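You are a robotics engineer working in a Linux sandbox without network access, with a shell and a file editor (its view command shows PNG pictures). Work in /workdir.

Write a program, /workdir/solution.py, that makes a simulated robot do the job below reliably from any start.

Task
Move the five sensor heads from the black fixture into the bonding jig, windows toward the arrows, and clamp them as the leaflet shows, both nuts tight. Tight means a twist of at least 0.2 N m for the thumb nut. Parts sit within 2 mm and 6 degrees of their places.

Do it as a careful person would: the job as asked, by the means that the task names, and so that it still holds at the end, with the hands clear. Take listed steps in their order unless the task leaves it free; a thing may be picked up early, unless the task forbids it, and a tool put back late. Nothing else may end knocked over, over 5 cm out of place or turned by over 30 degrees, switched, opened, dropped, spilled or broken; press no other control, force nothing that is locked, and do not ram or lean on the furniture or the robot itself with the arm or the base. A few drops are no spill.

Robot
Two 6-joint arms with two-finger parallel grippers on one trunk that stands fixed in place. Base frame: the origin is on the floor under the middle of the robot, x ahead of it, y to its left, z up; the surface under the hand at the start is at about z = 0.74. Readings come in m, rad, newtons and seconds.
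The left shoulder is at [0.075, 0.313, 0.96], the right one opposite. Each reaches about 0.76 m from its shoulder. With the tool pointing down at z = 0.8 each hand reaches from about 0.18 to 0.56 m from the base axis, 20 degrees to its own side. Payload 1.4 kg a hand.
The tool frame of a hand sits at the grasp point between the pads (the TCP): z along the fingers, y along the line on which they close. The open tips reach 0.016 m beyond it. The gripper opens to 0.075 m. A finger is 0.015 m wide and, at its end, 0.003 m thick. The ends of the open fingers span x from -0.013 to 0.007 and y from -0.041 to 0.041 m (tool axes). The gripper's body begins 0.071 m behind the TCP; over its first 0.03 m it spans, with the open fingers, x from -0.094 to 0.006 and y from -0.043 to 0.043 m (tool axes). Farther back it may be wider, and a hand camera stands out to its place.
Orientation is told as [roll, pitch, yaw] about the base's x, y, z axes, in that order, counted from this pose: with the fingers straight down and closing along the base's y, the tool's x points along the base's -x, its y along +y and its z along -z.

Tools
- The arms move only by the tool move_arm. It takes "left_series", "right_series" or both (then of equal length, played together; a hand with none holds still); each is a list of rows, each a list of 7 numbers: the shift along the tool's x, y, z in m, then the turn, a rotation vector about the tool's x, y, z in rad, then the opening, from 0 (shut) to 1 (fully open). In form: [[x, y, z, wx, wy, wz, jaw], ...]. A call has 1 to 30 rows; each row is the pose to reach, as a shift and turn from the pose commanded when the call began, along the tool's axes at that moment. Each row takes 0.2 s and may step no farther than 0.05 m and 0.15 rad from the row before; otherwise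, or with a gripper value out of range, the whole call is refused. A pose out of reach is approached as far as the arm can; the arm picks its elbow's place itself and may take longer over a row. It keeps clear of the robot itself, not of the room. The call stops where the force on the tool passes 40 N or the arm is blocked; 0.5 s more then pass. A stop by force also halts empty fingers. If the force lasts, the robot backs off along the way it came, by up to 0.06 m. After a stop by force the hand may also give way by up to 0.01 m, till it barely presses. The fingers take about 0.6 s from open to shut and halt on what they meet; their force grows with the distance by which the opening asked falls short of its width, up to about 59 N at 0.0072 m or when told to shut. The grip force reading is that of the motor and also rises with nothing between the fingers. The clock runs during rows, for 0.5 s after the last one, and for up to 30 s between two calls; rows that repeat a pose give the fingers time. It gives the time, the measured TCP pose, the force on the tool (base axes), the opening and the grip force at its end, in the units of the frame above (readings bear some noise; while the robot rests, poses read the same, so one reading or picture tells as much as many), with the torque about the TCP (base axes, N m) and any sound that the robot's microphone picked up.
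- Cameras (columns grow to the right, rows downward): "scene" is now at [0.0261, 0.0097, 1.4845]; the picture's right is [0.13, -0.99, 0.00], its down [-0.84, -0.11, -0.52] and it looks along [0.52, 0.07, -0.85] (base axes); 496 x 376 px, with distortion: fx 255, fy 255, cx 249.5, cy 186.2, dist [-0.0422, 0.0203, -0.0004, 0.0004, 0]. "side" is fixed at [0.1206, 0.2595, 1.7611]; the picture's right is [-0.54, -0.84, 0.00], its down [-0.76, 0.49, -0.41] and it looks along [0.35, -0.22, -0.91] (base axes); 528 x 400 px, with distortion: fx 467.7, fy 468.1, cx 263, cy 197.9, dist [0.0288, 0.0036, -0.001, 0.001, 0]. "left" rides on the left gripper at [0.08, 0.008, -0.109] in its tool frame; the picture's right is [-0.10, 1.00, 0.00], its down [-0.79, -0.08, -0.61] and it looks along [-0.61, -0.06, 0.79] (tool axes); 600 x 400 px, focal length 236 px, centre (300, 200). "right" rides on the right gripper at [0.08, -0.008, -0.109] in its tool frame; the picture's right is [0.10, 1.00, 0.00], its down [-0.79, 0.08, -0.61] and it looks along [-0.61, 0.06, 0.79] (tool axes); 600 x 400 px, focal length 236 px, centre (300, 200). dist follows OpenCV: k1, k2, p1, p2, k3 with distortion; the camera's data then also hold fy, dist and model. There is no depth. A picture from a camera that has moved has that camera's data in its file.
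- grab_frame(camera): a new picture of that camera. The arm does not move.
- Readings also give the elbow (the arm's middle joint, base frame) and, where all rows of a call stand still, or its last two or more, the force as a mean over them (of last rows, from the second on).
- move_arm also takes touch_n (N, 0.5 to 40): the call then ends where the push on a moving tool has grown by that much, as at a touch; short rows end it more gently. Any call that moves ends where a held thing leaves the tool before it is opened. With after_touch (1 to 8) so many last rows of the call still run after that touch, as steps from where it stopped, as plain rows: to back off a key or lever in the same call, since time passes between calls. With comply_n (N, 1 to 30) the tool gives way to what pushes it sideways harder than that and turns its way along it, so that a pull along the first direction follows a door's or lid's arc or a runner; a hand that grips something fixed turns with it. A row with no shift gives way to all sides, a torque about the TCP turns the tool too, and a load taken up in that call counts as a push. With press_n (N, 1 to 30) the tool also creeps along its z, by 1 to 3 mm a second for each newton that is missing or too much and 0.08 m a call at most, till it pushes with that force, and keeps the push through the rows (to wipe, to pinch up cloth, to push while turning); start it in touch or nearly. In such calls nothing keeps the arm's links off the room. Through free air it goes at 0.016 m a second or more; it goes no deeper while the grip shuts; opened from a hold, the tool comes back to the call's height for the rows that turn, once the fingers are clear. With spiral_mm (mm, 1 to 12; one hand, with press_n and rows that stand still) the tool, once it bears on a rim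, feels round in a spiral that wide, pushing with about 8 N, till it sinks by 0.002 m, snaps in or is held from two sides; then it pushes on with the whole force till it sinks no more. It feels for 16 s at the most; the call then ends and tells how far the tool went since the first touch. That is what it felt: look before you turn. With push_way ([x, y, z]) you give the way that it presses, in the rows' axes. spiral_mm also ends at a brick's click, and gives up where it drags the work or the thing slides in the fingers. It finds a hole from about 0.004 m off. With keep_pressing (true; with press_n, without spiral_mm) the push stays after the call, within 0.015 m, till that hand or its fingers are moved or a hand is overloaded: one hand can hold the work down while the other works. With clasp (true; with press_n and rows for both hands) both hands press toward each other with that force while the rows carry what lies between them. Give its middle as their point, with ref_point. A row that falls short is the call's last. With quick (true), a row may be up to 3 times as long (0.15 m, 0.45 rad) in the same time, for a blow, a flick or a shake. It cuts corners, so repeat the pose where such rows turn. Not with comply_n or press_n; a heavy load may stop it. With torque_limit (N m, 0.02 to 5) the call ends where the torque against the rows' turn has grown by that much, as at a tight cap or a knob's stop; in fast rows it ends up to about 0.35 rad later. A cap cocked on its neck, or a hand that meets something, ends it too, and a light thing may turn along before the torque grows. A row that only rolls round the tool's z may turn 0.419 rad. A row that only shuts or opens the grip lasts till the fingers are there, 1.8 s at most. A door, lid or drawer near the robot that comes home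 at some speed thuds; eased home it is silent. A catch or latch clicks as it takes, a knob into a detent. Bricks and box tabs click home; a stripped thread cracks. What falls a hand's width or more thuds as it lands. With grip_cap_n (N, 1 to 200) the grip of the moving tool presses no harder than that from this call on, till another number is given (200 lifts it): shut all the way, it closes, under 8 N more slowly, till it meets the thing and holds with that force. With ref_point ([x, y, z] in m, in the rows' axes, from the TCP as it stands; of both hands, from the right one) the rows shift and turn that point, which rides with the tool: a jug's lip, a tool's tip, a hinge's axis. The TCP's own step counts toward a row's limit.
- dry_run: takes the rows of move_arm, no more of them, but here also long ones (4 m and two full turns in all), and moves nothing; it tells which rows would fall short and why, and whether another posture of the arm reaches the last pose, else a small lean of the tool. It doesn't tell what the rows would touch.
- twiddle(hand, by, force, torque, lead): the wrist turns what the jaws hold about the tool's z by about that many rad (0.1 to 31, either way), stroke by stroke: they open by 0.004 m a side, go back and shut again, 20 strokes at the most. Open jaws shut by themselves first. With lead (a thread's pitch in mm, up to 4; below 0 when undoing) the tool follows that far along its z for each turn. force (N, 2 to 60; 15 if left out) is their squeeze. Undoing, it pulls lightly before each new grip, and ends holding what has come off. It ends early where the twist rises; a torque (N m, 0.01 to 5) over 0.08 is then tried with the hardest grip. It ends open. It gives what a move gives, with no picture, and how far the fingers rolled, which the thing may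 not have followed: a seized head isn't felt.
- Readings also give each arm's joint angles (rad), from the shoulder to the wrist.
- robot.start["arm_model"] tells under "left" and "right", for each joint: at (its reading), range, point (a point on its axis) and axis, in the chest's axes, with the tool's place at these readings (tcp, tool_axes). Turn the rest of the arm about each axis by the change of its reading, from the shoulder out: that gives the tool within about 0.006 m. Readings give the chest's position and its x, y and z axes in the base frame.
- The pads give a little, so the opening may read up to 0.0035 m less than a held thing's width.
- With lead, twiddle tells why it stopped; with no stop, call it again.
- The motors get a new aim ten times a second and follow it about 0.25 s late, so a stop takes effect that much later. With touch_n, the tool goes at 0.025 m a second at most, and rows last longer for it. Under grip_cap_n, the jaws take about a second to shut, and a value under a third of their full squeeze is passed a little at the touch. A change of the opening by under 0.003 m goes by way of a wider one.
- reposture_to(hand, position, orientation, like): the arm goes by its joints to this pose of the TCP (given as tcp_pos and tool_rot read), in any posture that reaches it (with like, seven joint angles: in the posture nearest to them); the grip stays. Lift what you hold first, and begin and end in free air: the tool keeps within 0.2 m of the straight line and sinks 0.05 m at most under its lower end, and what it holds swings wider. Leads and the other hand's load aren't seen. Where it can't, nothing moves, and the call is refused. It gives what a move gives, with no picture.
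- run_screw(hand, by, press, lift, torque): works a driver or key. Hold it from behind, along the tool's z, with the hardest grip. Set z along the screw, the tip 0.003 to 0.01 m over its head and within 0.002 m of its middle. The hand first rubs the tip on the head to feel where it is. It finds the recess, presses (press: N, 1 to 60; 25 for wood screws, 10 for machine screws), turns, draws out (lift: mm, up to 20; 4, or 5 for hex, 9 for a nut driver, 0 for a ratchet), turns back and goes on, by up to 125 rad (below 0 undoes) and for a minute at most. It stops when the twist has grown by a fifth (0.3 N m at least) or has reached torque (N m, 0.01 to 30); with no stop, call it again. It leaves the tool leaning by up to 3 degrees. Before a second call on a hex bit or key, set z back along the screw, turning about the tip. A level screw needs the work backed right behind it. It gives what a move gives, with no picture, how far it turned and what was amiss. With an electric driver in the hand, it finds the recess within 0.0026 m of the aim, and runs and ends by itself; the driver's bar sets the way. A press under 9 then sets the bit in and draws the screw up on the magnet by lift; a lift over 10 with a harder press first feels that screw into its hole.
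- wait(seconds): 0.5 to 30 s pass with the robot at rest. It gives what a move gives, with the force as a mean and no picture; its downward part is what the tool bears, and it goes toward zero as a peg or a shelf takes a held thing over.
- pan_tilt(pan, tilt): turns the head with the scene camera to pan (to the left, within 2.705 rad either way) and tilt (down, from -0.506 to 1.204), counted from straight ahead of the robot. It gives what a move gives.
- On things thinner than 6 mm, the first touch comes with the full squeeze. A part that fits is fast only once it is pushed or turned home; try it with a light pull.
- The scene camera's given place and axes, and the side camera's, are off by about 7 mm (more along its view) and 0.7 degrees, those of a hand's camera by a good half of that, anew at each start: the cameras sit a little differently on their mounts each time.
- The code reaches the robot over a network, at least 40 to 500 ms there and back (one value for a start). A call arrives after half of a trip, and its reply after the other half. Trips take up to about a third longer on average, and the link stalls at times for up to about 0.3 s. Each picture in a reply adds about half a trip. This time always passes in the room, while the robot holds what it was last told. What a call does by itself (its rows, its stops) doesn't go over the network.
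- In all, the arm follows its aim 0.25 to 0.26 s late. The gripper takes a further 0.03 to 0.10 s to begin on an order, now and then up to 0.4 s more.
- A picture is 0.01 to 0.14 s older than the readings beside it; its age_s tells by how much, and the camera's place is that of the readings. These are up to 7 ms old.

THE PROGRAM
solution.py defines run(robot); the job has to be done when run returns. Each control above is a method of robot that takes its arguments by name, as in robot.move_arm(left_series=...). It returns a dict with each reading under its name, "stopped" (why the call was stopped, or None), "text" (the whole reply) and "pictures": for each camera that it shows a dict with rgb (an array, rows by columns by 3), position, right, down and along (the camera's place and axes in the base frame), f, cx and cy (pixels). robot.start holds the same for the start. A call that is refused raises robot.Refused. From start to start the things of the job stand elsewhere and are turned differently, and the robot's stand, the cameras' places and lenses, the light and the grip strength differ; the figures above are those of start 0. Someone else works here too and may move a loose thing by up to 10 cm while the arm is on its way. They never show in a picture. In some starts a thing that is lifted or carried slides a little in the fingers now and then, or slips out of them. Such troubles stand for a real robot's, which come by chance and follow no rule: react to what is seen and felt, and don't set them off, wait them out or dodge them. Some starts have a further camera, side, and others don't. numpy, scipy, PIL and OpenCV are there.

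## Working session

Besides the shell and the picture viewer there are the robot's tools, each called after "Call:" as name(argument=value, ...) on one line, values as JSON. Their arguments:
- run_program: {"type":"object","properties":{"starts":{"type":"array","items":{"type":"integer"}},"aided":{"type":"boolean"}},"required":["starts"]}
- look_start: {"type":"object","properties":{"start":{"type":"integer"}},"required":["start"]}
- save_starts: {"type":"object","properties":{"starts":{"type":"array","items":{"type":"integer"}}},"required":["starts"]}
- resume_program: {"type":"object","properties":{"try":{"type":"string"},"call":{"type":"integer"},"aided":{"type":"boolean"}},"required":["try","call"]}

Start 0 reads:
time: 0.0
left_tcp_pos: [0.2393, 0.4886, 0.9725]
left_tool_rot: [0.012, 0.012, 0.016]
left_force: [0.2, 0.2, 0.1]
left_wrist_torque: [0.02, -0.01, -0.02]
left_finger_gap: 0.0751
left_finger_force: 0.0
left_joint angles: [-0.693, 0.08, 0.0, 1.773, 1.29, 1.587, -0.677]
left_elbow: [0.0919, 0.326, 1.223]
right_tcp_pos: [0.3148, -0.1098, 0.9759]
right_tool_rot: [0.002, -0.007, 0.021]
right_force: [0.3, 0.5, 0.0]
right_wrist_torque: [0.02, -0.02, 0.0]
right_finger_gap: 0.0751
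right_finger_force: 0.0
right_joint angles: [0.571, 0.311, 0.0, 1.48, 1.344, 1.573, 0.55]
right_elbow: [0.1449, -0.2459, 1.2109]
chest position: [0.0001, -0.0002, 0.9598]
chest axes: [[1.0, 0.0004, 0.0], [-0.0004, 1.0, 0.0], [0.0, 0.0, 1.0]]
head pan, tilt: [0.133, 1.019]
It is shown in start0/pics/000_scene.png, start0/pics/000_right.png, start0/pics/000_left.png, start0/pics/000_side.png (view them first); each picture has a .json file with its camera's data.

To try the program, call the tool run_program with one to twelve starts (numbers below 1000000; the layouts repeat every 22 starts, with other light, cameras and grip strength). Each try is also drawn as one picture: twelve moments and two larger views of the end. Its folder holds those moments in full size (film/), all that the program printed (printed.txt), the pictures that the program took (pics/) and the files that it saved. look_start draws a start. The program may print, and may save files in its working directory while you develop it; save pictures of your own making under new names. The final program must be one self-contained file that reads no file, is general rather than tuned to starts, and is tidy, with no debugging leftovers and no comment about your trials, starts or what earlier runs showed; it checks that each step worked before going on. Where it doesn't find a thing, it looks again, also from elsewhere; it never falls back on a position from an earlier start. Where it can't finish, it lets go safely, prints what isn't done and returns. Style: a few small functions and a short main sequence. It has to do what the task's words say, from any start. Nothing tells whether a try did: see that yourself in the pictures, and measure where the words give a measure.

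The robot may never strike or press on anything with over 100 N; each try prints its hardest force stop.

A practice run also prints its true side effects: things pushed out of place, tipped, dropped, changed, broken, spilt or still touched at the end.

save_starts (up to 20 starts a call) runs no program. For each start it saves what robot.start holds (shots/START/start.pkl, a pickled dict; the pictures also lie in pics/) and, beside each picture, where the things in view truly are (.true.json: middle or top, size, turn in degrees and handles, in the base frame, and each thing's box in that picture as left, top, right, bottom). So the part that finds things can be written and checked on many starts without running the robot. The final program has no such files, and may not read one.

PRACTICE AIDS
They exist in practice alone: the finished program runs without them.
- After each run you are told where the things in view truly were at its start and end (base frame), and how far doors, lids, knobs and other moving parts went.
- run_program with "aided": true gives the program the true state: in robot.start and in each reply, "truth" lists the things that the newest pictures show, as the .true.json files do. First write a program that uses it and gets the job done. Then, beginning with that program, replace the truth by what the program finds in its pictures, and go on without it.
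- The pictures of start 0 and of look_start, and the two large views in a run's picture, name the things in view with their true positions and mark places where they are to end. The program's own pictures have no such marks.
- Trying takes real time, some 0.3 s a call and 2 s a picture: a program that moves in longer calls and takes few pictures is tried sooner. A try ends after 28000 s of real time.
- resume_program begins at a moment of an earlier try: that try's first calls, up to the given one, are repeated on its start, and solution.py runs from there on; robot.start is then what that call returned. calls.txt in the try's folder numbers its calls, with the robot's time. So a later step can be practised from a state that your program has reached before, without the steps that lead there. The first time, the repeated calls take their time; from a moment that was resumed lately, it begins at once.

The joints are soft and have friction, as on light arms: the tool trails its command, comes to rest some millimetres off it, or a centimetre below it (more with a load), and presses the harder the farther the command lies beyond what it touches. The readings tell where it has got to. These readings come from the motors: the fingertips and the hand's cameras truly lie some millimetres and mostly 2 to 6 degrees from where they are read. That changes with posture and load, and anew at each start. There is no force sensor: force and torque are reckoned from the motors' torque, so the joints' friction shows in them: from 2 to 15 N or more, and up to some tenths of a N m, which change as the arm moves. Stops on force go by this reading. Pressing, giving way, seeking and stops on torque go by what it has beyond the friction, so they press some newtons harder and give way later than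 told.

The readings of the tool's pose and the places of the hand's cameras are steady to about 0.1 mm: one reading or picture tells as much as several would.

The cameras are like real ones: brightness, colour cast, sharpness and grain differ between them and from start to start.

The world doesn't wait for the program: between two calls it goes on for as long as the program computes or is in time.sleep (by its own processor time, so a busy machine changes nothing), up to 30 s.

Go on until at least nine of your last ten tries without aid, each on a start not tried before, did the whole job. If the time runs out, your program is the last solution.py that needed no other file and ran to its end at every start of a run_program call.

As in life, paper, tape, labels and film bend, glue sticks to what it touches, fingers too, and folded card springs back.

```bash
cd /workdir; ls -laR . | head -60; for f in start0/pics/*.json; do echo $f; cat $f; echo; done; nproc; free -g; python3 -V; pip list 2>/dev/null
```

```text
.:
total 16
drwxr-xr-x  4 agent agent 4096 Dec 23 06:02 .
drwxr-xr-x 22 root  root  4096 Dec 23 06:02 ..
drwxr-xr-x  2 agent agent 4096 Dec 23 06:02 pics
drwxr-xr-x  3 agent agent 4096 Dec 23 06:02 start0

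./pics:
total 8
drwxr-xr-x 2 agent agent 4096 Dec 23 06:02 .
drwxr-xr-x 4 agent agent 4096 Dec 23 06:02 ..

./start0:
total 12
drwxr-xr-x 3 agent agent 4096 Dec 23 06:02 .
drwxr-xr-x 4 agent agent 4096 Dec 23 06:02 ..
drwxr-xr-x 2 agent agent 4096 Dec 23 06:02 pics

./start0/pics:
total 1220
drwxr-xr-x 2 agent agent   4096 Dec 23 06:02 .
drwxr-xr-x 3 agent agent   4096 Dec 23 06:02 ..
-rw-r--r-- 1 agent agent    198 Jan  1  1970 000_left.json
-rw-r--r-- 1 agent agent 270701 Jan  1  1970 000_left.png
-rw-r--r-- 1 agent agent    199 Jan  1  1970 000_right.json
-rw-r--r-- 1 agent agent 297883 Jan  1  1970 000_right.png
-rw-r--r-- 1 agent agent    277 Jan  1  1970 000_scene.json
-rw-r--r-- 1 agent agent 300677 Jan  1  1970 000_scene.png
-rw-r--r-- 1 agent agent    274 Jan  1  1970 000_side.json
-rw-r--r-- 1 agent agent 346341 Jan  1  1970 000_side.png
start0/pics/000_left.json
{"position": [0.1606, 0.4936, 1.0837], "right": [0.0817, 0.9966, 0.0119], "down": [0.7951, -0.0723, 0.6022], "along": [0.601, -0.0397, -0.7983], "f": 235.6, "cx": 300.0, "cy": 200.0, "age_s": 0.047}
start0/pics/000_right.json
{"position": [0.2333, -0.1194, 1.0851], "right": [-0.1179, 0.9931, 0.0032], "down": [0.7806, 0.0907, 0.6183], "along": [0.6138, 0.0754, -0.7859], "f": 235.6, "cx": 300.0, "cy": 200.0, "age_s": 0.026}
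start0/pics/000_scene.json
{"position": [0.0261, 0.0097, 1.4845], "right": [0.1332, -0.9911, 0.0], "down": [-0.8439, -0.1135, -0.5243], "along": [0.5197, 0.0699, -0.8515], "f": 255.0, "cx": 249.5, "cy": 186.2, "fy": 255.0, "dist": [-0.0422, 0.0203, -0.0004, 0.0004, 0], "model": "radial", "age_s": 0.047}
start0/pics/000_side.json
{"position": [0.1206, 0.2595, 1.7611], "right": [-0.5431, -0.8396, 0.0], "down": [-0.7643, 0.4944, -0.414], "along": [0.3476, -0.2249, -0.9103], "f": 467.7, "cx": 263.0, "cy": 197.9, "fy": 468.1, "dist": [0.0288, 0.0036, -0.001, 0.001, 0], "model": "radial", "age_s": 0.043}
2
               total        used        free      shared  buff/cache   available
Mem:               3           0           3           0           0           3
Swap:              0           0           0
Python 3.13.15
```

View /workdir/start0/pics/000_scene.png

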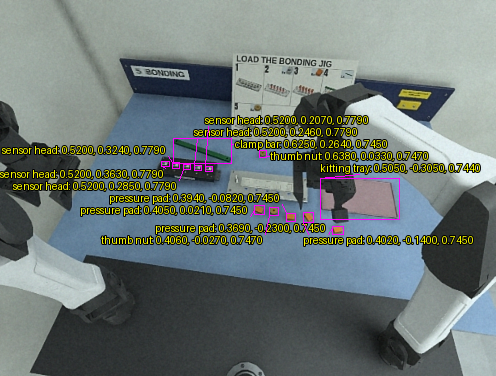

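View /workdir/start0/pics/000_right.png

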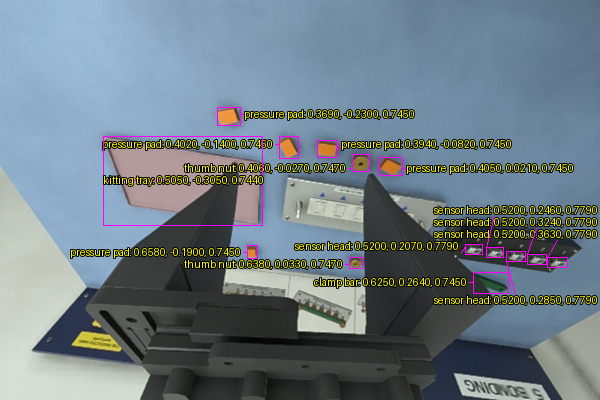

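View /workdir/start0/pics/000_left.png

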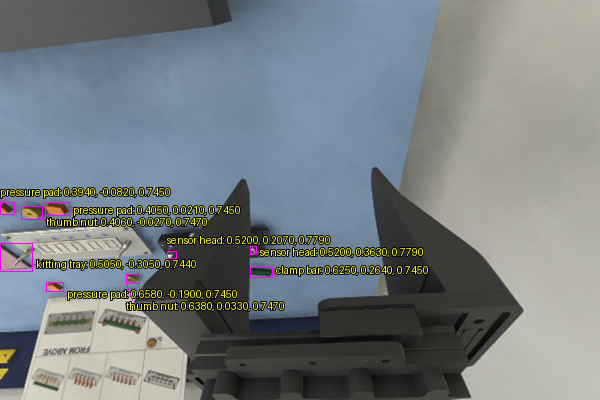

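View /workdir/start0/pics/000_side.png

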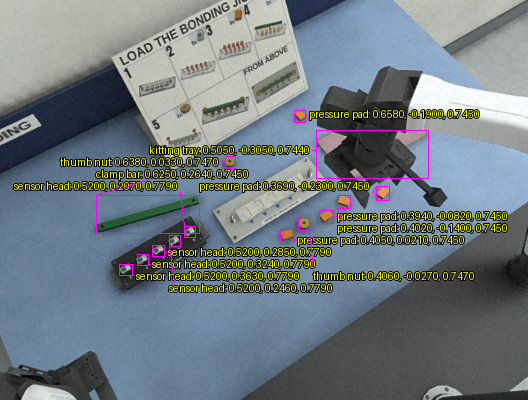

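Call:
save_starts(starts=[0,1,2,3,4,5,6,7,8,9,10,11,12,13,14,15,16,17,18,19])

```text
shots/0: start.pkl, pics/000_scene.true.json, pics/000_right.true.json, pics/000_left.true.json, pics/000_side.true.json
shots/1: start.pkl, pics/000_scene.true.json, pics/000_right.true.json, pics/000_left.true.json, pics/000_side.true.json
shots/2: start.pkl, pics/000_scene.true.json, pics/000_right.true.json, pics/000_left.true.json, pics/000_side.true.json
shots/3: start.pkl, pics/000_scene.true.json, pics/000_right.true.json, pics/000_left.true.json, pics/000_side.true.json
shots/4: start.pkl, pics/000_scene.true.json, pics/000_right.true.json, pics/000_left.true.json, pics/000_side.true.json
shots/5: start.pkl, pics/000_scene.true.json, pics/000_right.true.json, pics/000_left.true.json, pics/000_side.true.json
shots/6: start.pkl, pics/000_scene.true.json, pics/000_right.true.json, pics/000_left.true.json, pics/000_side.true.json
shots/7: start.pkl, pics/000_scene.true.json, pics/000_right.true.json, pics/000_left.true.json, pics/000_side.true.json
shots/8: start.pkl, pics/000_scene.true.json, pics/000_right.true.json, pics/000_left.true.json, pics/000_side.true.json
shots/9: start.pkl, pics/000_scene.true.json, pics/000_right.true.json, pics/000_left.true.json, pics/000_side.true.json
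shots/10: start.pkl, pics/000_scene.true.json, pics/000_right.true.json, pics/000_left.true.json, pics/000_side.true.json
shots/11: start.pkl, pics/000_scene.true.json, pics/000_right.true.json, pics/000_left.true.json, pics/000_side.true.json
shots/12: start.pkl, pics/000_scene.true.json, pics/000_right.true.json, pics/000_left.true.json, pics/000_side.true.json
shots/13: start.pkl, pics/000_scene.true.json, pics/000_right.true.json, pics/000_left.true.json, pics/000_side.true.json
shots/14: start.pkl, pics/000_scene.true.json, pics/000_right.true.json, pics/000_left.true.json, pics/000_side.true.json
shots/15: start.pkl, pics/000_scene.true.json, pics/000_right.true.json, pics/000_left.true.json, pics/000_side.true.json
shots/16: start.pkl, pics/000_scene.true.json, pics/000_right.true.json, pics/000_left.true.json, pics/000_side.true.json
shots/17: start.pkl, pics/000_scene.true.json, pics/000_right.true.json, pics/000_left.true.json, pics/000_side.true.json
shots/18: start.pkl, pics/000_scene.true.json, pics/000_right.true.json, pics/000_left.true.json, pics/000_side.true.json
shots/19: start.pkl, pics/000_scene.true.json, pics/000_right.true.json, pics/000_left.true.json, pics/000_side.true.json
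```

Call:
save_starts(starts=[20,21])

```text
shots/20: start.pkl, pics/000_scene.true.json, pics/000_right.true.json, pics/000_left.true.json, pics/000_side.true.json
shots/21: start.pkl, pics/000_scene.true.json, pics/000_right.true.json, pics/000_left.true.json, pics/000_side.true.json
```

```bash
cd /workdir; ls shots/0 shots/0/pics; cat shots/0/pics/000_side.true.json; python3 -c "
import pickle,numpy as np
d=pickle.load(open('shots/0/start.pkl','rb'))
for k,v in d.items():
    if k=='pictures':
        for c,p in v.items(): print(c,{a:(b.shape if a=='rgb' else b) for a,b in p.items()})
    else: print(k,v)
"; python3 -c "import cv2,scipy,numpy,PIL;print(cv2.__version__,scipy.__version__,numpy.__version__,PIL.__version__)"; python3 -c "import matplotlib"; python3 -c "import torch"; python3 -c "import sklearn"; which gcc g++ cc
```

```text
shots/0:
pics
start.pkl

shots/0/pics:
000_left.json
000_left.png
000_left.true.json
000_right.json
000_right.png
000_right.true.json
000_scene.json
000_scene.png
000_scene.true.json
000_side.json
000_side.png
000_side.true.json
{"time_s": 0.0, "things": [{"name": "sensor head", "centre": [0.52, 0.363, 0.779], "size": [0.021, 0.013, 0.01], "yaw": -90.0, "tilt": 0, "foot_top_z": [0.774, 0.784], "box": [119, 264, 132, 275]}, {"name": "pressure pad", "centre": [0.369, -0.23, 0.745], "size": [0.026, 0.018, 0.011], "yaw": -71.0, "tilt": 0, "foot_top_z": [0.74, 0.751], "box": [376, 186, 389, 200]}, {"name": "sensor head", "centre": [0.52, 0.324, 0.779], "size": [0.021, 0.013, 0.01], "yaw": -90.0, "tilt": 0, "foot_top_z": [0.774, 0.784], "box": [137, 254, 148, 265]}, {"name": "pressure pad", "centre": [0.394, -0.082, 0.745], "size": [0.026, 0.018, 0.011], "yaw": 91.0, "tilt": 0, "foot_top_z": [0.74, 0.751], "box": [319, 210, 333, 223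]}, {"name": "sensor head", "centre": [0.52, 0.285, 0.779], "size": [0.021, 0.013, 0.01], "yaw": -90.0, "tilt": 0, "foot_top_z": [0.774, 0.784], "box": [152, 245, 164, 256]}, {"name": "pressure pad", "centre": [0.405, 0.021, 0.745], "size": [0.026, 0.018, 0.011], "yaw": -106.0, "tilt": 0, "foot_top_z": [0.74, 0.751], "box": [280, 229, 293, 241]}, {"name": "sensor head", "centre": [0.52, 0.246, 0.779], "size": [0.021, 0.013, 0.01], "yaw": -90.0, "tilt": 0, "foot_top_z": [0.774, 0.784], "box": [169, 235, 180, 246]}, {"name": "pressure pad", "centre": [0.658, -0.19, 0.745], "size": [0.026, 0.018, 0.011], "yaw": 4.0, "tilt": 0, "foot_top_z": [0.74, 0.751], "box": [294, 110, 305, 122]}, {"name": "sensor head", "centre": [0.52, 0.207, 0.779], "size": [0.021, 0.013, 0.01], "yaw": -90.0, "tilt": 0, "foot_top_z": [0.774, 0.784], "box": [184, 226, 195, 237]}, {"name": "pressure pad", "centre": [0.402, -0.14, 0.745], "size": [0.026, 0.018, 0.011], "yaw": -145.0, "tilt": 0, "foot_top_z": [0.74, 0.751], "box": [337, 195, 350, 208]}, {"name": "clamp bar", "centre": [0.625, 0.264, 0.745], "size": [0.24, 0.018, 0.011], "yaw": 75.0, "tilt": 0, "foot_top_z": [0.74, 0.751], "box": [96, 195, 199, 233]}, {"name": "thumb nut", "centre": [0.638, 0.033, 0.747], "size": [0.025, 0.025, 0.014], "yaw": 29.0, "tilt": 0, "foot_top_z": [0.74, 0.754], "box": [225, 156, 235, 168]}, {"name": "thumb nut", "centre": [0.406, -0.027, 0.747], "size": [0.025, 0.025, 0.014], "yaw": -137.0, "tilt": 0, "foot_top_z": [0.74, 0.754], "box": [298, 217, 309, 230]}, {"name": "kitting tray", "centre": [0.505, -0.305, 0.744], "size": [0.25, 0.14, 0.008], "yaw": -90.0, "tilt": 0, "foot_top_z": [0.74, 0.748], "box": [316, 130, 428, 178]}]}stopped None
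text time: 0.0
left_tcp_pos: [0.2393, 0.4886, 0.9725]
left_tool_rot: [0.012, 0.012, 0.016]
left_force: [0.2, 0.2, 0.1]
left_wrist_torque: [0.02, -0.01, -0.02]
left_finger_gap: 0.0751
left_finger_force: 0.0
left_joint angles: [-0.693, 0.08, 0.0, 1.773, 1.29, 1.587, -0.677]
left_elbow: [0.0919, 0.326, 1.223]
right_tcp_pos: [0.3148, -0.1098, 0.9759]
right_tool_rot: [0.002, -0.007, 0.021]
right_force: [0.3, 0.5, 0.0]
right_wrist_torque: [0.02, -0.02, 0.0]
right_finger_gap: 0.0751
right_finger_force: 0.0
right_joint angles: [0.571, 0.311, 0.0, 1.48, 1.344, 1.573, 0.55]
right_elbow: [0.1449, -0.2459, 1.2109]
chest position: [0.0001, -0.0002, 0.9598]
chest axes: [[1.0, 0.0004, 0.0], [-0.0004, 1.0, 0.0], [0.0, 0.0, 1.0]]
head pan, tilt: [0.133, 1.019]
time 0.0
left_tcp_pos [0.2393, 0.4886, 0.9725]
left_tool_rot [0.012, 0.012, 0.016]
left_force [0.2, 0.2, 0.1]
left_wrist_torque [0.02, -0.01, -0.02]
left_finger_gap 0.0751
left_finger_force 0.0
left_joint angles [-0.693, 0.08, 0.0, 1.773, 1.29, 1.587, -0.677]
left_elbow [0.0919, 0.326, 1.223]
right_tcp_pos [0.3148, -0.1098, 0.9759]
right_tool_rot [0.002, -0.007, 0.021]
right_force [0.3, 0.5, 0.0]
right_wrist_torque [0.02, -0.02, 0.0]
right_finger_gap 0.0751
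right_finger_force 0.0
right_joint angles [0.571, 0.311, 0.0, 1.48, 1.344, 1.573, 0.55]
right_elbow [0.1449, -0.2459, 1.2109]
chest position [0.0001, -0.0002, 0.9598]
chest axes [[1.0, 0.0004, 0.0], [-0.0004, 1.0, 0.0], [0.0, 0.0, 1.0]]
head pan, tilt [0.133, 1.019]
scene {'position': array([0.0261, 0.0097, 1.4845]), 'right': array([ 0.1332, -0.9911,  0.    ]), 'down': array([-0.8439, -0.1135, -0.5243]), 'along': array([ 0.5197,  0.0699, -0.8515]), 'f': 255.0, 'cx': 249.5, 'cy': 186.2, 'fy': 255.0, 'dist': array([-0.0422,  0.0203, -0.0004,  0.0004,  0.    ]), 'model': 'radial', 'age_s': 0.047, 'rgb': (376, 496, 3)}
right {'position': array([ 0.2333, -0.1194,  1.0851]), 'right': array([-0.1179,  0.9931,  0.0032]), 'down': array([0.7806, 0.0907, 0.6183]), 'along': array([ 0.6138,  0.0754, -0.7859]), 'f': 235.6, 'cx': 300.0, 'cy': 200.0, 'age_s': 0.026, 'rgb': (400, 600, 3)}
left {'position': array([0.1606, 0.4936, 1.0837]), 'right': array([0.0817, 0.9966, 0.0119]), 'down': array([ 0.7951, -0.0723,  0.6022]), 'along': array([ 0.601 , -0.0397, -0.7983]), 'f': 235.6, 'cx': 300.0, 'cy': 200.0, 'age_s': 0.047, 'rgb': (400, 600, 3)}
side {'position': array([0.1206, 0.2595, 1.7611]), 'right': array([-0.5431, -0.8396,  0.    ]), 'down': array([-0.7643,  0.4944, -0.414 ]), 'along': array([ 0.3476, -0.2249, -0.9103]), 'f': 467.7, 'cx': 263.0, 'cy': 197.9, 'fy': 468.1, 'dist': array([ 0.0288,  0.0036, -0.001 ,  0.001 ,  0.    ]), 'model': 'radial', 'age_s': 0.043, 'rgb': (400, 528, 3)}
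arm_model {'left': {'at': [-0.6929, 0.08046, 0.0, 1.77413, 1.28945, 1.5872, -0.67771], 'range': [[-2.58309, 3.01942], [-1.53589, 2.05949], [0.0, 0.0], [0.03491, 3.05433], [-1.53589, 1.53589], [0.03491, 3.10669], [-2.05949, 2.05949]], 'point': [[0.06, 0.3, -0.0409], [0.0754, 0.3128, 0.0], [0.0754, 0.3128, 0.0], [0.0917, 0.3263, 0.2631], [0.2856, 0.4873, 0.2522], [0.3159, 0.5124, 0.1781], [0.285, 0.4876, 0.1429]], 'axis': [[0.0, 0.0, -1.0], [-0.6388, 0.7694, 0.0], [0.0, 0.0, 0.0], [-0.6388, 0.7694, 0.0], [-0.6388, 0.7694, 0.0], [0.7694, 0.6388, -0.0022], [0.0122, -0.0112, 0.9999]], 'slides': [False, False, False, False, False, False, False], 'tcp': [0.2394, 0.4884, 0.0124], 'tool_axes': [[-0.9998, -0.0152, 0.012], [-0.0151, 0.9998, 0.0114], [-0.0122, 0.0112, -0.9999]]}, 'right': {'at': [0.57037, 0.31084, 0.0, 1.47986, 1.34373, 1.57219, 0.55048], 'range': [[-2.58309, 3.01942], [-1.53589, 2.05949], [0.0, 0.0], [0.03491, 3.05433], [-1.53589, 1.53589], [0.03491, 3.10669], [-2.05949, 2.05949]], 'point': [[0.06, -0.3, -0.0409], [0.0768, -0.2892, 0.0], [0.0768, -0.2892, 0.0], [0.1448, -0.2456, 0.2513], [0.3571, -0.1094, 0.2564], [0.3908, -0.0878, 0.1827], [0.3578, -0.109, 0.1471]], 'axis': [[0.0, 0.0, 1.0], [-0.54, 0.8417, 0.0], [0.0, 0.0, 0.0], [-0.54, 0.8417, 0.0], [-0.54, 0.8417, 0.0], [-0.8417, -0.5399, -0.0071], [0.0068, 0.0026, -1.0]], 'slides': [False, False, False, False, False, False, False], 'tcp': [0.3146, -0.1096, 0.0158], 'tool_axes': [[-0.9998, -0.0198, -0.0068], [-0.0198, 0.9998, 0.0025], [0.0068, 0.0026, -1.0]]}}
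4.12.0 1.16.1 2.3.5 12.3.0Traceback (most recent call last):
  File "<string>", line 1, in <module>
    import matplotlib
ModuleNotFoundError: No module named 'matplotlib'
Traceback (most recent call last):
  File "<string>", line 1, in <module>
    import torch
ModuleNotFoundError: No module named 'torch'
Traceback (most recent call last):
  File "<string>", line 1, in <module>
    import sklearn
ModuleNotFoundError: No module named 'sklearn'
which: no gcc in (/usr/local/sbin:/usr/local/bin:/usr/sbin:/usr/bin:/sbin:/bin)
which: no g++ in (/usr/local/sbin:/usr/local/bin:/usr/sbin:/usr/bin:/sbin:/bin)
which: no cc in (/usr/local/sbin:/usr/local/bin:/usr/sbin:/usr/bin:/sbin:/bin)
```

View /workdir/shots/0/pics/000_side.png

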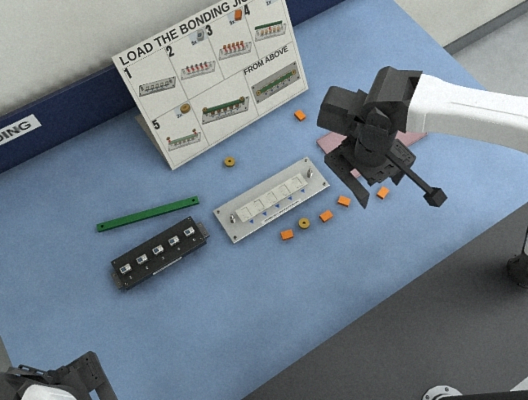

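```bash
cd /workdir; mkdir -p tmp; python3 -c "
import cv2,numpy as np,json,glob
for cam in ['scene','side']:
  for part,rng in enumerate([range(0,12),range(12,22)]):
    ims=[]
    for s in rng:
        im=cv2.imread(f'shots/{s}/pics/000_{cam}.png')
        im=cv2.resize(im,(496,376))
        cv2.putText(im,str(s),(5,25),0,1,(0,0,255),2)
        ims.append(im)
    while len(ims)%4: ims.append(ims[0]*0)
    cv2.imwrite(f'tmp/m_{cam}{part}.png',np.vstack([np.hstack(ims[i:i+4]) for i in range(0,len(ims),4)]))
for s in range(22):
    seen={}
    for f in glob.glob(f'shots/{s}/pics/*.true.json'):
        for t in json.load(open(f))['things']:
            seen[(t['name'],tuple(t['centre']))]=t
    print('--',s)
    for n in ['sensor head','pressure pad','thumb nut','clamp bar','kitting tray']:
        ts=[t for k,t in sorted(seen.items()) if k[0]==n]
        print('  ',n[:8],ts[0]['size'] if ts else '',[(t['centre'][0],t['centre'][1],t['centre'][2],int(t['yaw'])) for t in ts])
    o=[t for k,t in seen.items() if k[0] not in ['sensor head','pressure pad','thumb nut','clamp bar','kitting tray']]
    if o: print(o)
"
```

```text
-- 0
   sensor h [0.021, 0.013, 0.01] [(0.52, 0.207, 0.779, -90), (0.52, 0.246, 0.779, -90), (0.52, 0.285, 0.779, -90), (0.52, 0.324, 0.779, -90), (0.52, 0.363, 0.779, -90)]
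   pressure [0.026, 0.018, 0.011] [(0.369, -0.23, 0.745, -71), (0.394, -0.082, 0.745, 91), (0.402, -0.14, 0.745, -145), (0.405, 0.021, 0.745, -106), (0.658, -0.19, 0.745, 4)]
   thumb nu [0.025, 0.025, 0.014] [(0.406, -0.027, 0.747, -137), (0.638, 0.033, 0.747, 29)]
   clamp ba [0.24, 0.018, 0.011] [(0.625, 0.264, 0.745, 75)]
   kitting  [0.25, 0.14, 0.008] [(0.505, -0.305, 0.744, -90)]
-- 1
   sensor h [0.021, 0.013, 0.01] [(0.57, 0.207, 0.779, -90), (0.57, 0.246, 0.779, -90), (0.57, 0.285, 0.779, -90), (0.57, 0.324, 0.779, -90), (0.57, 0.363, 0.779, -90)]
   pressure [0.026, 0.018, 0.011] [(0.44, 0.002, 0.745, -19), (0.461, -0.247, 0.745, 63), (0.545, -0.223, 0.749, 83), (0.56, -0.366, 0.749, -46), (0.704, -0.029, 0.745, -81)]
   thumb nu [0.025, 0.025, 0.014] [(0.384, -0.114, 0.747, -159), (0.661, -0.126, 0.747, 128)]
   clamp ba [0.24, 0.018, 0.011] [(0.648, 0.038, 0.745, -85)]
   kitting  [0.25, 0.14, 0.008] [(0.575, -0.321, 0.744, -92)]
-- 2
   sensor h [0.021, 0.013, 0.01] [(0.52, 0.307, 0.779, -90), (0.52, 0.346, 0.779, -90), (0.52, 0.385, 0.779, -90), (0.52, 0.424, 0.779, -90), (0.52, 0.463, 0.779, -90)]
   pressure [0.026, 0.018, 0.011] [(0.265, -0.096, 0.745, 159), (0.312, -0.001, 0.745, -102), (0.583, -0.045, 0.745, 147), (0.62, 0.082, 0.745, -101), (0.635, -0.006, 0.745, 130)]
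   thumb nu [0.025, 0.025, 0.014] [(0.34, 0.086, 0.747, 134), (0.673, -0.181, 0.747, -60)]
   clamp ba [0.24, 0.018, 0.011] [(0.363, 0.324, 0.745, -92)]
   kitting  [0.25, 0.14, 0.008] [(0.505, -0.205, 0.744, -90)]
-- 3
   sensor h [0.021, 0.013, 0.01] [(0.52, 0.246, 0.779, -90), (0.52, 0.285, 0.779, -90), (0.52, 0.324, 0.779, -90), (0.52, 0.363, 0.779, -90), (0.529, 0.174, 0.757, -177)]
   pressure [0.026, 0.018, 0.011] [(0.319, -0.207, 0.745, 70), (0.348, -0.116, 0.745, 149), (0.376, -0.001, 0.745, 119), (0.644, -0.191, 0.745, -83), (0.686, -0.162, 0.745, -143)]
   thumb nu [0.025, 0.025, 0.014] [(0.452, -0.261, 0.751, 59), (0.526, -0.461, 0.747, -22)]
   clamp ba [0.24, 0.018, 0.011] [(0.593, -0.035, 0.745, -83)]
   kitting  [0.25, 0.14, 0.008] [(0.505, -0.305, 0.744, -90)]
[{'name': 'leaflet', 'centre': [0.734, 0.104, 0.873], 'size': [0.42, 0.193, 0.265], 'yaw': -91.0, 'tilt': 0, 'foot_top_z': [0.74, 1.005], 'box': [236, 257, 375, 339]}]
-- 4
   sensor h [0.021, 0.013, 0.01] [(0.52, 0.357, 0.779, -90), (0.52, 0.396, 0.779, -90), (0.52, 0.435, 0.779, -90), (0.52, 0.474, 0.779, -90), (0.52, 0.513, 0.779, -90)]
   pressure [0.026, 0.018, 0.011] [(0.403, 0.237, 0.745, 153), (0.423, -0.06, 0.749, -151), (0.462, -0.097, 0.749, -75), (0.485, -0.132, 0.749, -157), (0.694, -0.198, 0.745, -131)]
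   thumb nu [0.025, 0.025, 0.014] [(0.355, -0.04, 0.751, 137), (0.411, -0.013, 0.751, 110)]
   clamp ba [0.24, 0.018, 0.011] [(0.579, 0.062, 0.745, -91)]
   kitting  [0.25, 0.14, 0.008] [(0.387, -0.073, 0.744, -57)]
-- 5
   sensor h [0.021, 0.013, 0.01] [(0.52, 0.257, 0.779, -90), (0.52, 0.296, 0.779, -90), (0.52, 0.335, 0.779, -90), (0.52, 0.374, 0.779, -90), (0.52, 0.413, 0.779, -90)]
   pressure [0.026, 0.018, 0.011] [(0.276, -0.274, 0.745, -132), (0.357, -0.348, 0.745, 132), (0.385, -0.034, 0.745, -1), (0.404, 0.148, 0.745, 165), (0.59, -0.431, 0.745, 108)]
   thumb nu [0.025, 0.025, 0.014] [(0.564, -0.213, 0.751, -51), (0.636, -0.109, 0.747, 93)]
   clamp ba [0.24, 0.018, 0.011] [(0.623, 0.184, 0.745, -64)]
   kitting  [0.25, 0.14, 0.008] [(0.505, -0.255, 0.744, -90)]
-- 6
   sensor h [0.021, 0.013, 0.01] [(0.52, 0.257, 0.779, -90), (0.52, 0.296, 0.779, -90), (0.52, 0.335, 0.779, -90), (0.52, 0.374, 0.779, -90), (0.52, 0.413, 0.779, -90)]
   pressure [0.026, 0.018, 0.011] [(0.391, 0.021, 0.745, -77), (0.396, -0.339, 0.745, -30), (0.397, -0.46, 0.745, -18), (0.47, -0.326, 0.749, -136), (0.61, -0.173, 0.749, 152)]
   thumb nu [0.025, 0.025, 0.014] [(0.298, -0.077, 0.747, -16), (0.621, -0.035, 0.747, 123)]
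   clamp ba [0.24, 0.018, 0.011] [(0.675, 0.332, 0.745, 29)]
   kitting  [0.25, 0.14, 0.008] [(0.523, -0.25, 0.744, -112)]
-- 7
   sensor h [0.021, 0.013, 0.01] [(0.52, 0.157, 0.779, -90), (0.52, 0.196, 0.779, -90), (0.52, 0.235, 0.779, -90), (0.52, 0.274, 0.779, -90), (0.52, 0.313, 0.779, -90)]
   pressure [0.026, 0.018, 0.011] [(0.289, -0.415, 0.745, 41), (0.382, -0.075, 0.745, 116), (0.434, -0.109, 0.745, 44), (0.599, -0.258, 0.745, 25), (0.617, -0.183, 0.745, -133)]
   thumb nu [0.025, 0.025, 0.014] [(0.459, -0.303, 0.751, -61), (0.645, -0.127, 0.747, -20)]
   clamp ba [0.24, 0.018, 0.011] [(0.336, -0.134, 0.745, -89)]
   kitting  [0.25, 0.14, 0.008] [(0.505, -0.355, 0.744, -90)]
-- 8
   sensor h [0.021, 0.013, 0.01] [(0.57, 0.207, 0.779, -90), (0.57, 0.246, 0.779, -90), (0.57, 0.285, 0.779, -90), (0.57, 0.324, 0.779, -90), (0.57, 0.363, 0.779, -90)]
   pressure [0.026, 0.018, 0.011] [(0.374, -0.405, 0.745, 7), (0.388, -0.151, 0.745, 178), (0.45, -0.073, 0.745, 167), (0.454, 0.044, 0.745, 177), (0.707, -0.119, 0.745, 0)]
   thumb nu [0.025, 0.025, 0.014] [(0.506, -0.301, 0.751, 40), (0.711, -0.218, 0.747, -130)]
   clamp ba [0.24, 0.018, 0.011] [(0.632, 0.133, 0.745, -93)]
   kitting  [0.25, 0.14, 0.008] [(0.554, -0.278, 0.744, -93)]
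-- 9
   sensor h [0.021, 0.013, 0.01] [(0.52, 0.257, 0.779, -90), (0.52, 0.296, 0.779, -90), (0.52, 0.335, 0.779, -90), (0.52, 0.374, 0.779, -90), (0.52, 0.413, 0.779, -90)]
   pressure [0.026, 0.018, 0.011] [(0.317, -0.273, 0.745, 116), (0.496, -0.206, 0.749, -166), (0.575, -0.356, 0.749, -158), (0.597, 0.031, 0.745, 116), (0.619, -0.059, 0.745, 92)]
   thumb nu [0.025, 0.025, 0.014] [(0.512, -0.254, 0.751, 34), (0.527, -0.425, 0.749, 71)]
   clamp ba [0.24, 0.018, 0.011] [(0.382, 0.132, 0.745, 85)]
   kitting  [0.25, 0.14, 0.008] [(0.517, -0.293, 0.744, -84)]
-- 10
   sensor h [0.021, 0.013, 0.01] [(0.52, 0.157, 0.779, -90), (0.52, 0.196, 0.779, -90), (0.52, 0.235, 0.779, -90), (0.52, 0.274, 0.779, -90), (0.52, 0.313, 0.779, -90)]
   pressure [0.026, 0.018, 0.011] [(0.262, -0.16, 0.745, 116), (0.388, -0.442, 0.745, -102), (0.457, -0.304, 0.749, -56), (0.531, -0.216, 0.745, 85), (0.64, -0.211, 0.745, 33)]
   thumb nu [0.025, 0.025, 0.014] [(0.382, 0.014, 0.747, -57), (0.397, -0.14, 0.747, 179)]
   clamp ba [0.24, 0.018, 0.011] [(0.581, -0.063, 0.745, -97)]
   kitting  [0.25, 0.14, 0.008] [(0.506, -0.374, 0.744, -91)]
[{'name': 'leaflet', 'centre': [0.72, 0.036, 0.873], 'size': [0.42, 0.193, 0.265], 'yaw': -90.0, 'tilt': 0, 'foot_top_z': [0.74, 1.005], 'box': [172, 237, 415, 400]}]
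-- 11
   sensor h [0.021, 0.013, 0.01] [(0.52, 0.257, 0.779, -90), (0.52, 0.296, 0.779, -90), (0.52, 0.335, 0.779, -90), (0.52, 0.374, 0.779, -90), (0.52, 0.413, 0.779, -90)]
   pressure [0.026, 0.018, 0.011] [(0.315, -0.065, 0.745, 102), (0.385, 0.046, 0.745, 173), (0.404, -0.396, 0.745, 17), (0.585, -0.031, 0.745, -141), (0.659, -0.171, 0.745, -106)]
   thumb nu [0.025, 0.025, 0.014] [(0.526, -0.409, 0.747, 161), (0.537, -0.352, 0.751, 158)]
   clamp ba [0.24, 0.018, 0.011] [(0.641, -0.012, 0.745, -84)]
   kitting  [0.25, 0.14, 0.008] [(0.505, -0.255, 0.744, -90)]
-- 12
   sensor h [0.021, 0.013, 0.01] [(0.52, 0.257, 0.779, -90), (0.52, 0.296, 0.779, -90), (0.52, 0.335, 0.779, -90), (0.52, 0.374, 0.779, -90), (0.52, 0.413, 0.779, -90)]
   pressure [0.026, 0.018, 0.011] [(0.361, 0.028, 0.745, 15), (0.365, -0.083, 0.745, 21), (0.575, -0.346, 0.749, -150), (0.582, -0.062, 0.745, -137), (0.673, -0.153, 0.745, -138)]
   thumb nu [0.025, 0.025, 0.014] [(0.304, -0.155, 0.747, 136), (0.463, -0.437, 0.747, -81)]
   clamp ba [0.24, 0.018, 0.011] [(0.631, 0.018, 0.745, -87)]
   kitting  [0.25, 0.14, 0.008] [(0.526, -0.263, 0.744, -90)]
-- 13
   sensor h [0.021, 0.013, 0.01] [(0.52, 0.307, 0.779, -90), (0.52, 0.346, 0.779, -90), (0.52, 0.385, 0.779, -90), (0.52, 0.424, 0.779, -90), (0.52, 0.463, 0.779, -90)]
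   pressure [0.026, 0.018, 0.011] [(0.339, 0.002, 0.745, 39), (0.356, 0.081, 0.745, -117), (0.608, -0.014, 0.745, 9), (0.628, -0.075, 0.745, 124), (0.638, -0.152, 0.745, -143)]
   thumb nu [0.025, 0.025, 0.014] [(0.353, -0.165, 0.747, 141), (0.622, 0.066, 0.747, 80)]
   clamp ba [0.24, 0.018, 0.011] [(0.617, 0.212, 0.745, 69)]
   kitting  [0.25, 0.14, 0.008] [(0.505, -0.205, 0.744, -90)]
-- 14
   sensor h [0.021, 0.013, 0.01] [(0.52, 0.257, 0.779, -90), (0.52, 0.296, 0.779, -90), (0.52, 0.335, 0.779, -90), (0.52, 0.374, 0.779, -90), (0.52, 0.413, 0.779, -90)]
   pressure [0.026, 0.018, 0.011] [(0.35, -0.32, 0.745, 9), (0.368, -0.022, 0.745, 137), (0.506, -0.352, 0.749, -15), (0.527, -0.187, 0.749, -62), (0.602, -0.439, 0.745, 164)]
   thumb nu [0.025, 0.025, 0.014] [(0.369, 0.1, 0.747, 119), (0.61, -0.077, 0.747, -38)]
   clamp ba [0.24, 0.018, 0.011] [(0.641, 0.107, 0.745, -80)]
   kitting  [0.25, 0.14, 0.008] [(0.505, -0.255, 0.744, -90)]
-- 15
   sensor h [0.021, 0.013, 0.01] [(0.57, 0.257, 0.779, -90), (0.57, 0.296, 0.779, -90), (0.57, 0.335, 0.779, -90), (0.57, 0.374, 0.779, -90), (0.57, 0.413, 0.779, -90)]
   pressure [0.026, 0.018, 0.011] [(0.402, -0.117, 0.745, 119), (0.413, -0.01, 0.745, -166), (0.416, -0.26, 0.745, 54), (0.44, -0.444, 0.745, 139), (0.549, -0.364, 0.749, 7)]
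   thumb nu [0.025, 0.025, 0.014] [(0.658, 0.014, 0.747, 16), (0.707, -0.264, 0.747, 114)]
   clamp ba [0.24, 0.018, 0.011] [(0.428, 0.233, 0.745, 55)]
   kitting  [0.25, 0.14, 0.008] [(0.555, -0.255, 0.744, -90)]
-- 16
   sensor h [0.021, 0.013, 0.01] [(0.52, 0.207, 0.779, -90), (0.52, 0.246, 0.779, -90), (0.52, 0.285, 0.779, -90), (0.52, 0.324, 0.779, -90), (0.52, 0.363, 0.779, -90)]
   pressure [0.026, 0.018, 0.011] [(0.4, -0.141, 0.745, -90), (0.429, -0.362, 0.745, -23), (0.455, -0.305, 0.745, 12), (0.588, -0.156, 0.745, -95), (0.664, -0.013, 0.745, 111)]
   thumb nu [0.025, 0.025, 0.014] [(0.357, -0.079, 0.747, 24), (0.574, -0.257, 0.751, 125)]
   clamp ba [0.24, 0.018, 0.011] [(0.302, 0.088, 0.745, 76)]
   kitting  [0.25, 0.14, 0.008] [(0.541, -0.353, 0.744, -90)]
-- 17
   sensor h [0.021, 0.013, 0.01] [(0.52, 0.257, 0.779, -90), (0.52, 0.296, 0.779, -90), (0.52, 0.335, 0.779, -90), (0.52, 0.374, 0.779, -90), (0.52, 0.413, 0.779, -90)]
   pressure [0.026, 0.018, 0.011] [(0.319, -0.286, 0.745, 56), (0.343, -0.099, 0.745, 165), (0.372, 0.107, 0.745, -169), (0.397, -0.052, 0.745, -158), (0.661, -0.153, 0.745, 16)]
   thumb nu [0.025, 0.025, 0.014] [(0.462, -0.28, 0.751, -90), (0.634, -0.084, 0.747, -48)]
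   clamp ba [0.24, 0.018, 0.011] [(0.61, 0.142, 0.745, -97)]
   kitting  [0.25, 0.14, 0.008] [(0.505, -0.255, 0.744, -90)]
-- 18
   sensor h [0.021, 0.013, 0.01] [(0.52, 0.207, 0.779, -90), (0.52, 0.246, 0.779, -90), (0.52, 0.285, 0.779, -90), (0.52, 0.324, 0.779, -90), (0.52, 0.363, 0.779, -90)]
   pressure [0.026, 0.018, 0.011] [(0.317, -0.356, 0.745, -83), (0.362, -0.308, 0.745, 152), (0.365, 0.041, 0.745, 176), (0.381, -0.093, 0.745, -91), (0.543, -0.326, 0.749, 49)]
   thumb nu [0.025, 0.025, 0.014] [(0.394, -0.038, 0.747, 74), (0.654, -0.194, 0.747, -31)]
   clamp ba [0.24, 0.018, 0.011] [(0.633, 0.095, 0.745, 77)]
   kitting  [0.25, 0.14, 0.008] [(0.525, -0.325, 0.744, -88)]
-- 19
   sensor h [0.021, 0.013, 0.01] [(0.52, 0.207, 0.779, -90), (0.52, 0.246, 0.779, -90), (0.52, 0.285, 0.779, -90), (0.52, 0.324, 0.779, -90), (0.52, 0.363, 0.779, -90)]
   pressure [0.026, 0.018, 0.011] [(0.354, -0.023, 0.745, -36), (0.396, -0.319, 0.745, 177), (0.411, 0.049, 0.745, 45), (0.49, -0.337, 0.749, -122), (0.652, -0.391, 0.745, -35)]
   thumb nu [0.025, 0.025, 0.014] [(0.292, -0.282, 0.747, -18), (0.313, -0.221, 0.747, -15)]
   clamp ba [0.24, 0.018, 0.011] [(0.639, -0.109, 0.745, 87)]
   kitting  [0.25, 0.14, 0.008] [(0.505, -0.305, 0.744, -90)]
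-- 20
   sensor h [0.021, 0.013, 0.01] [(0.52, 0.257, 0.779, -90), (0.52, 0.296, 0.779, -90), (0.52, 0.335, 0.779, -90), (0.52, 0.374, 0.779, -90), (0.52, 0.413, 0.779, -90)]
   pressure [0.026, 0.018, 0.011] [(0.318, -0.089, 0.745, -93), (0.415, -0.031, 0.745, -151), (0.538, -0.203, 0.749, 64), (0.586, -0.106, 0.745, -14), (0.633, -0.151, 0.745, 166)]
   thumb nu [0.025, 0.025, 0.014] [(0.299, -0.329, 0.747, 78), (0.524, -0.337, 0.751, 24)]
   clamp ba [0.24, 0.018, 0.011] [(0.61, 0.117, 0.745, -81)]
   kitting  [0.25, 0.14, 0.008] [(0.505, -0.255, 0.744, -90)]
-- 21
   sensor h [0.021, 0.013, 0.01] [(0.52, 0.257, 0.779, -90), (0.52, 0.296, 0.779, -90), (0.52, 0.335, 0.779, -90), (0.52, 0.374, 0.779, -90), (0.52, 0.413, 0.779, -90)]
   pressure [0.026, 0.018, 0.011] [(0.35, -0.37, 0.745, -83), (0.35, -0.308, 0.745, -68), (0.39, 0.041, 0.745, -79), (0.407, -0.377, 0.745, 51), (0.504, -0.251, 0.749, -156)]
   thumb nu [0.025, 0.025, 0.014] [(0.298, -0.022, 0.747, -160), (0.721, -0.189, 0.747, -104)]
   clamp ba [0.24, 0.018, 0.011] [(0.607, 0.102, 0.745, -94)]
   kitting  [0.25, 0.14, 0.008] [(0.532, -0.281, 0.744, -90)]
```

View /workdir/tmp/m_scene0.png

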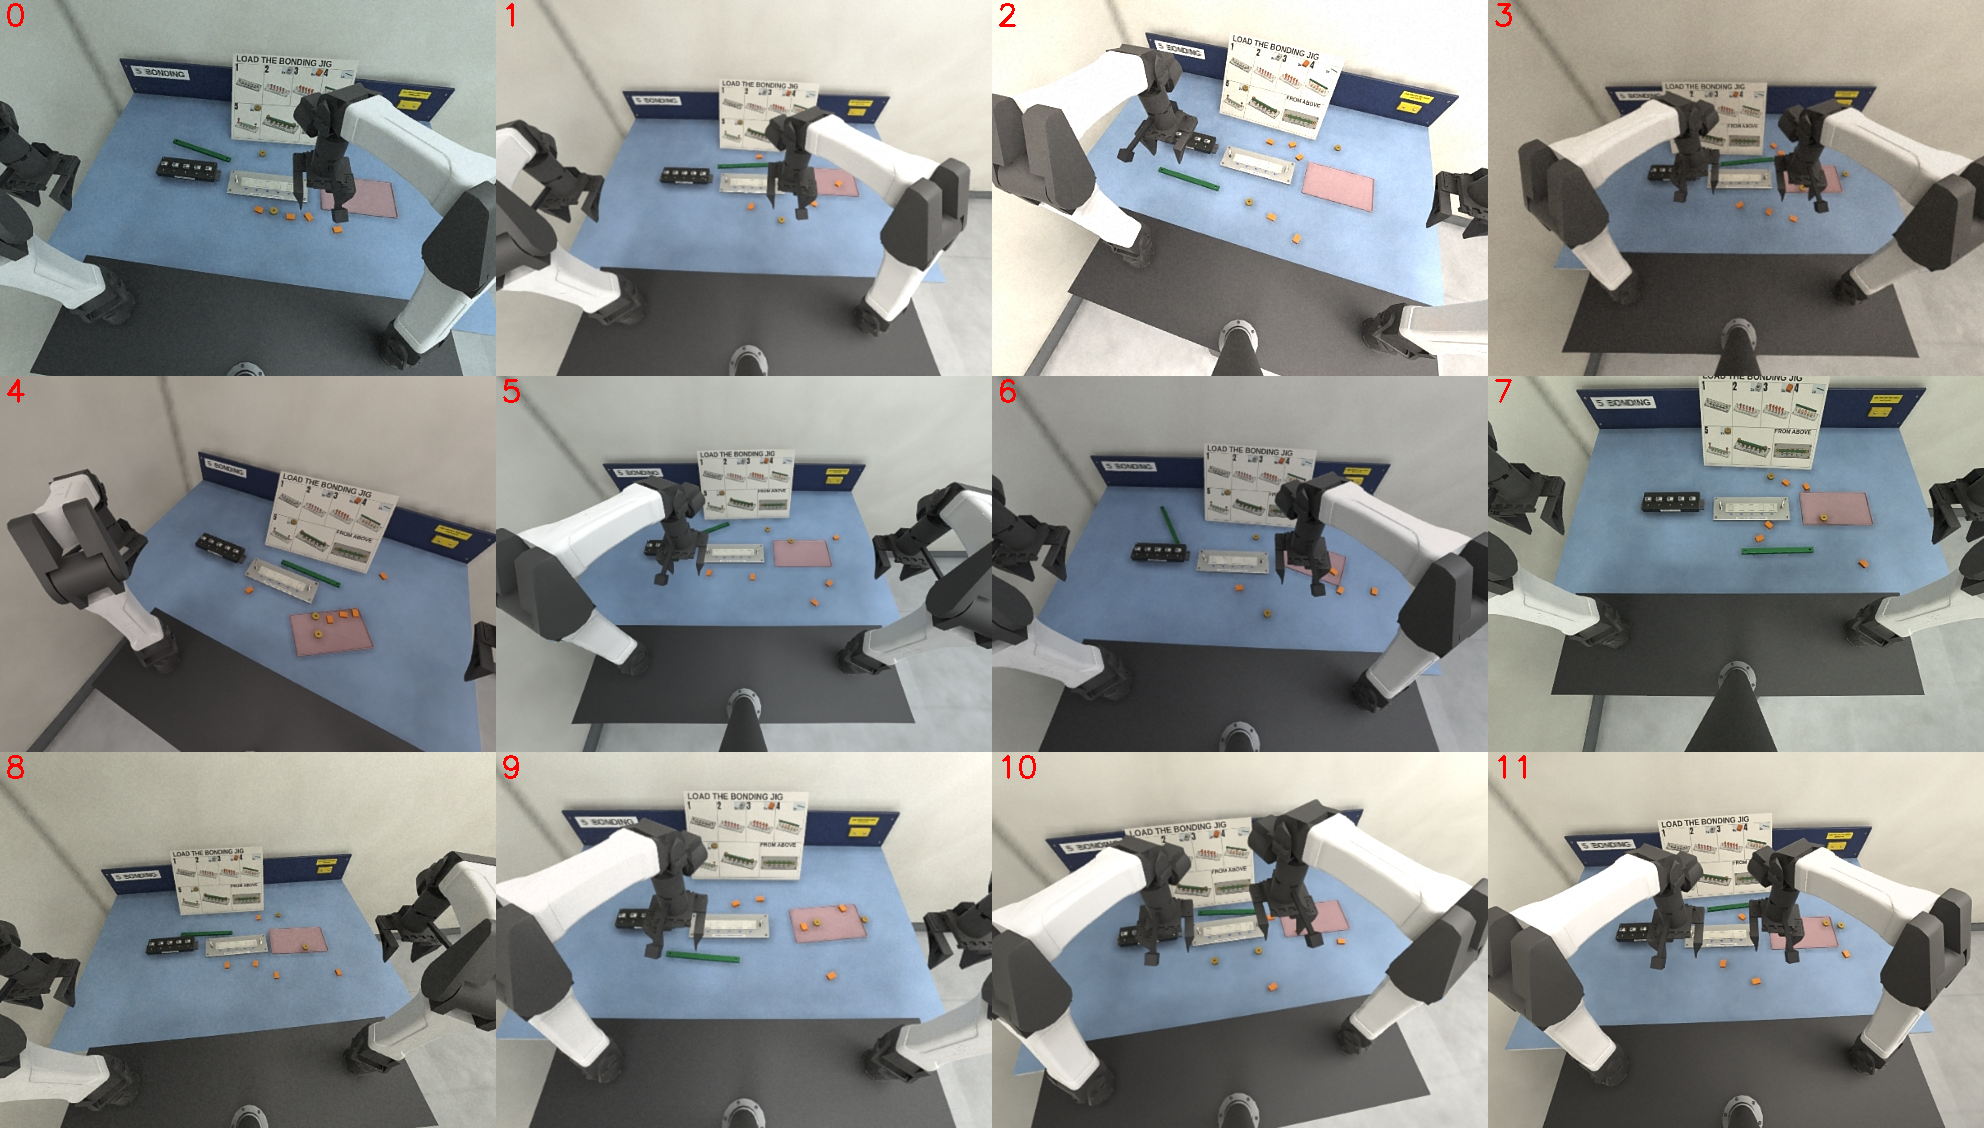

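Call:
look_start(start=3)

```text
time: 0.0
left_tcp_pos: [0.311, 0.1143, 0.9761]
left_tool_rot: [-0.012, 0.003, -0.018]
left_force: [-0.5, 0.0, -0.2]
left_wrist_torque: [-0.01, 0.02, 0.0]
left_finger_gap: 0.075
left_finger_force: 0.0
left_joint angles: [0.559, 0.293, 0.0, 1.504, 1.34, 1.559, 0.541]
left_elbow: [0.1421, 0.2491, 1.213]
right_tcp_pos: [0.2918, -0.1595, 0.9754]
right_tool_rot: [0.014, 0.007, 0.01]
right_force: [0.5, -0.9, -0.2]
right_wrist_torque: [0.01, 0.01, -0.01]
right_finger_gap: 0.075
right_finger_force: 0.1
right_joint angles: [0.464, 0.143, 0.0, 1.691, 1.307, 1.555, 0.454]
right_elbow: [0.1108, -0.2742, 1.2211]
chest position: [-0.0001, 0.0003, 0.96]
chest axes: [[1.0, 0.0004, 0.0], [-0.0004, 1.0, 0.0], [0.0, 0.0, 1.0]]
head pan, tilt: [0.01, 1.028]
pictures: runs/003_start3/pics/000_scene.png, runs/003_start3/pics/000_right.png, runs/003_start3/pics/000_left.png, runs/003_start3/pics/000_side.png
```

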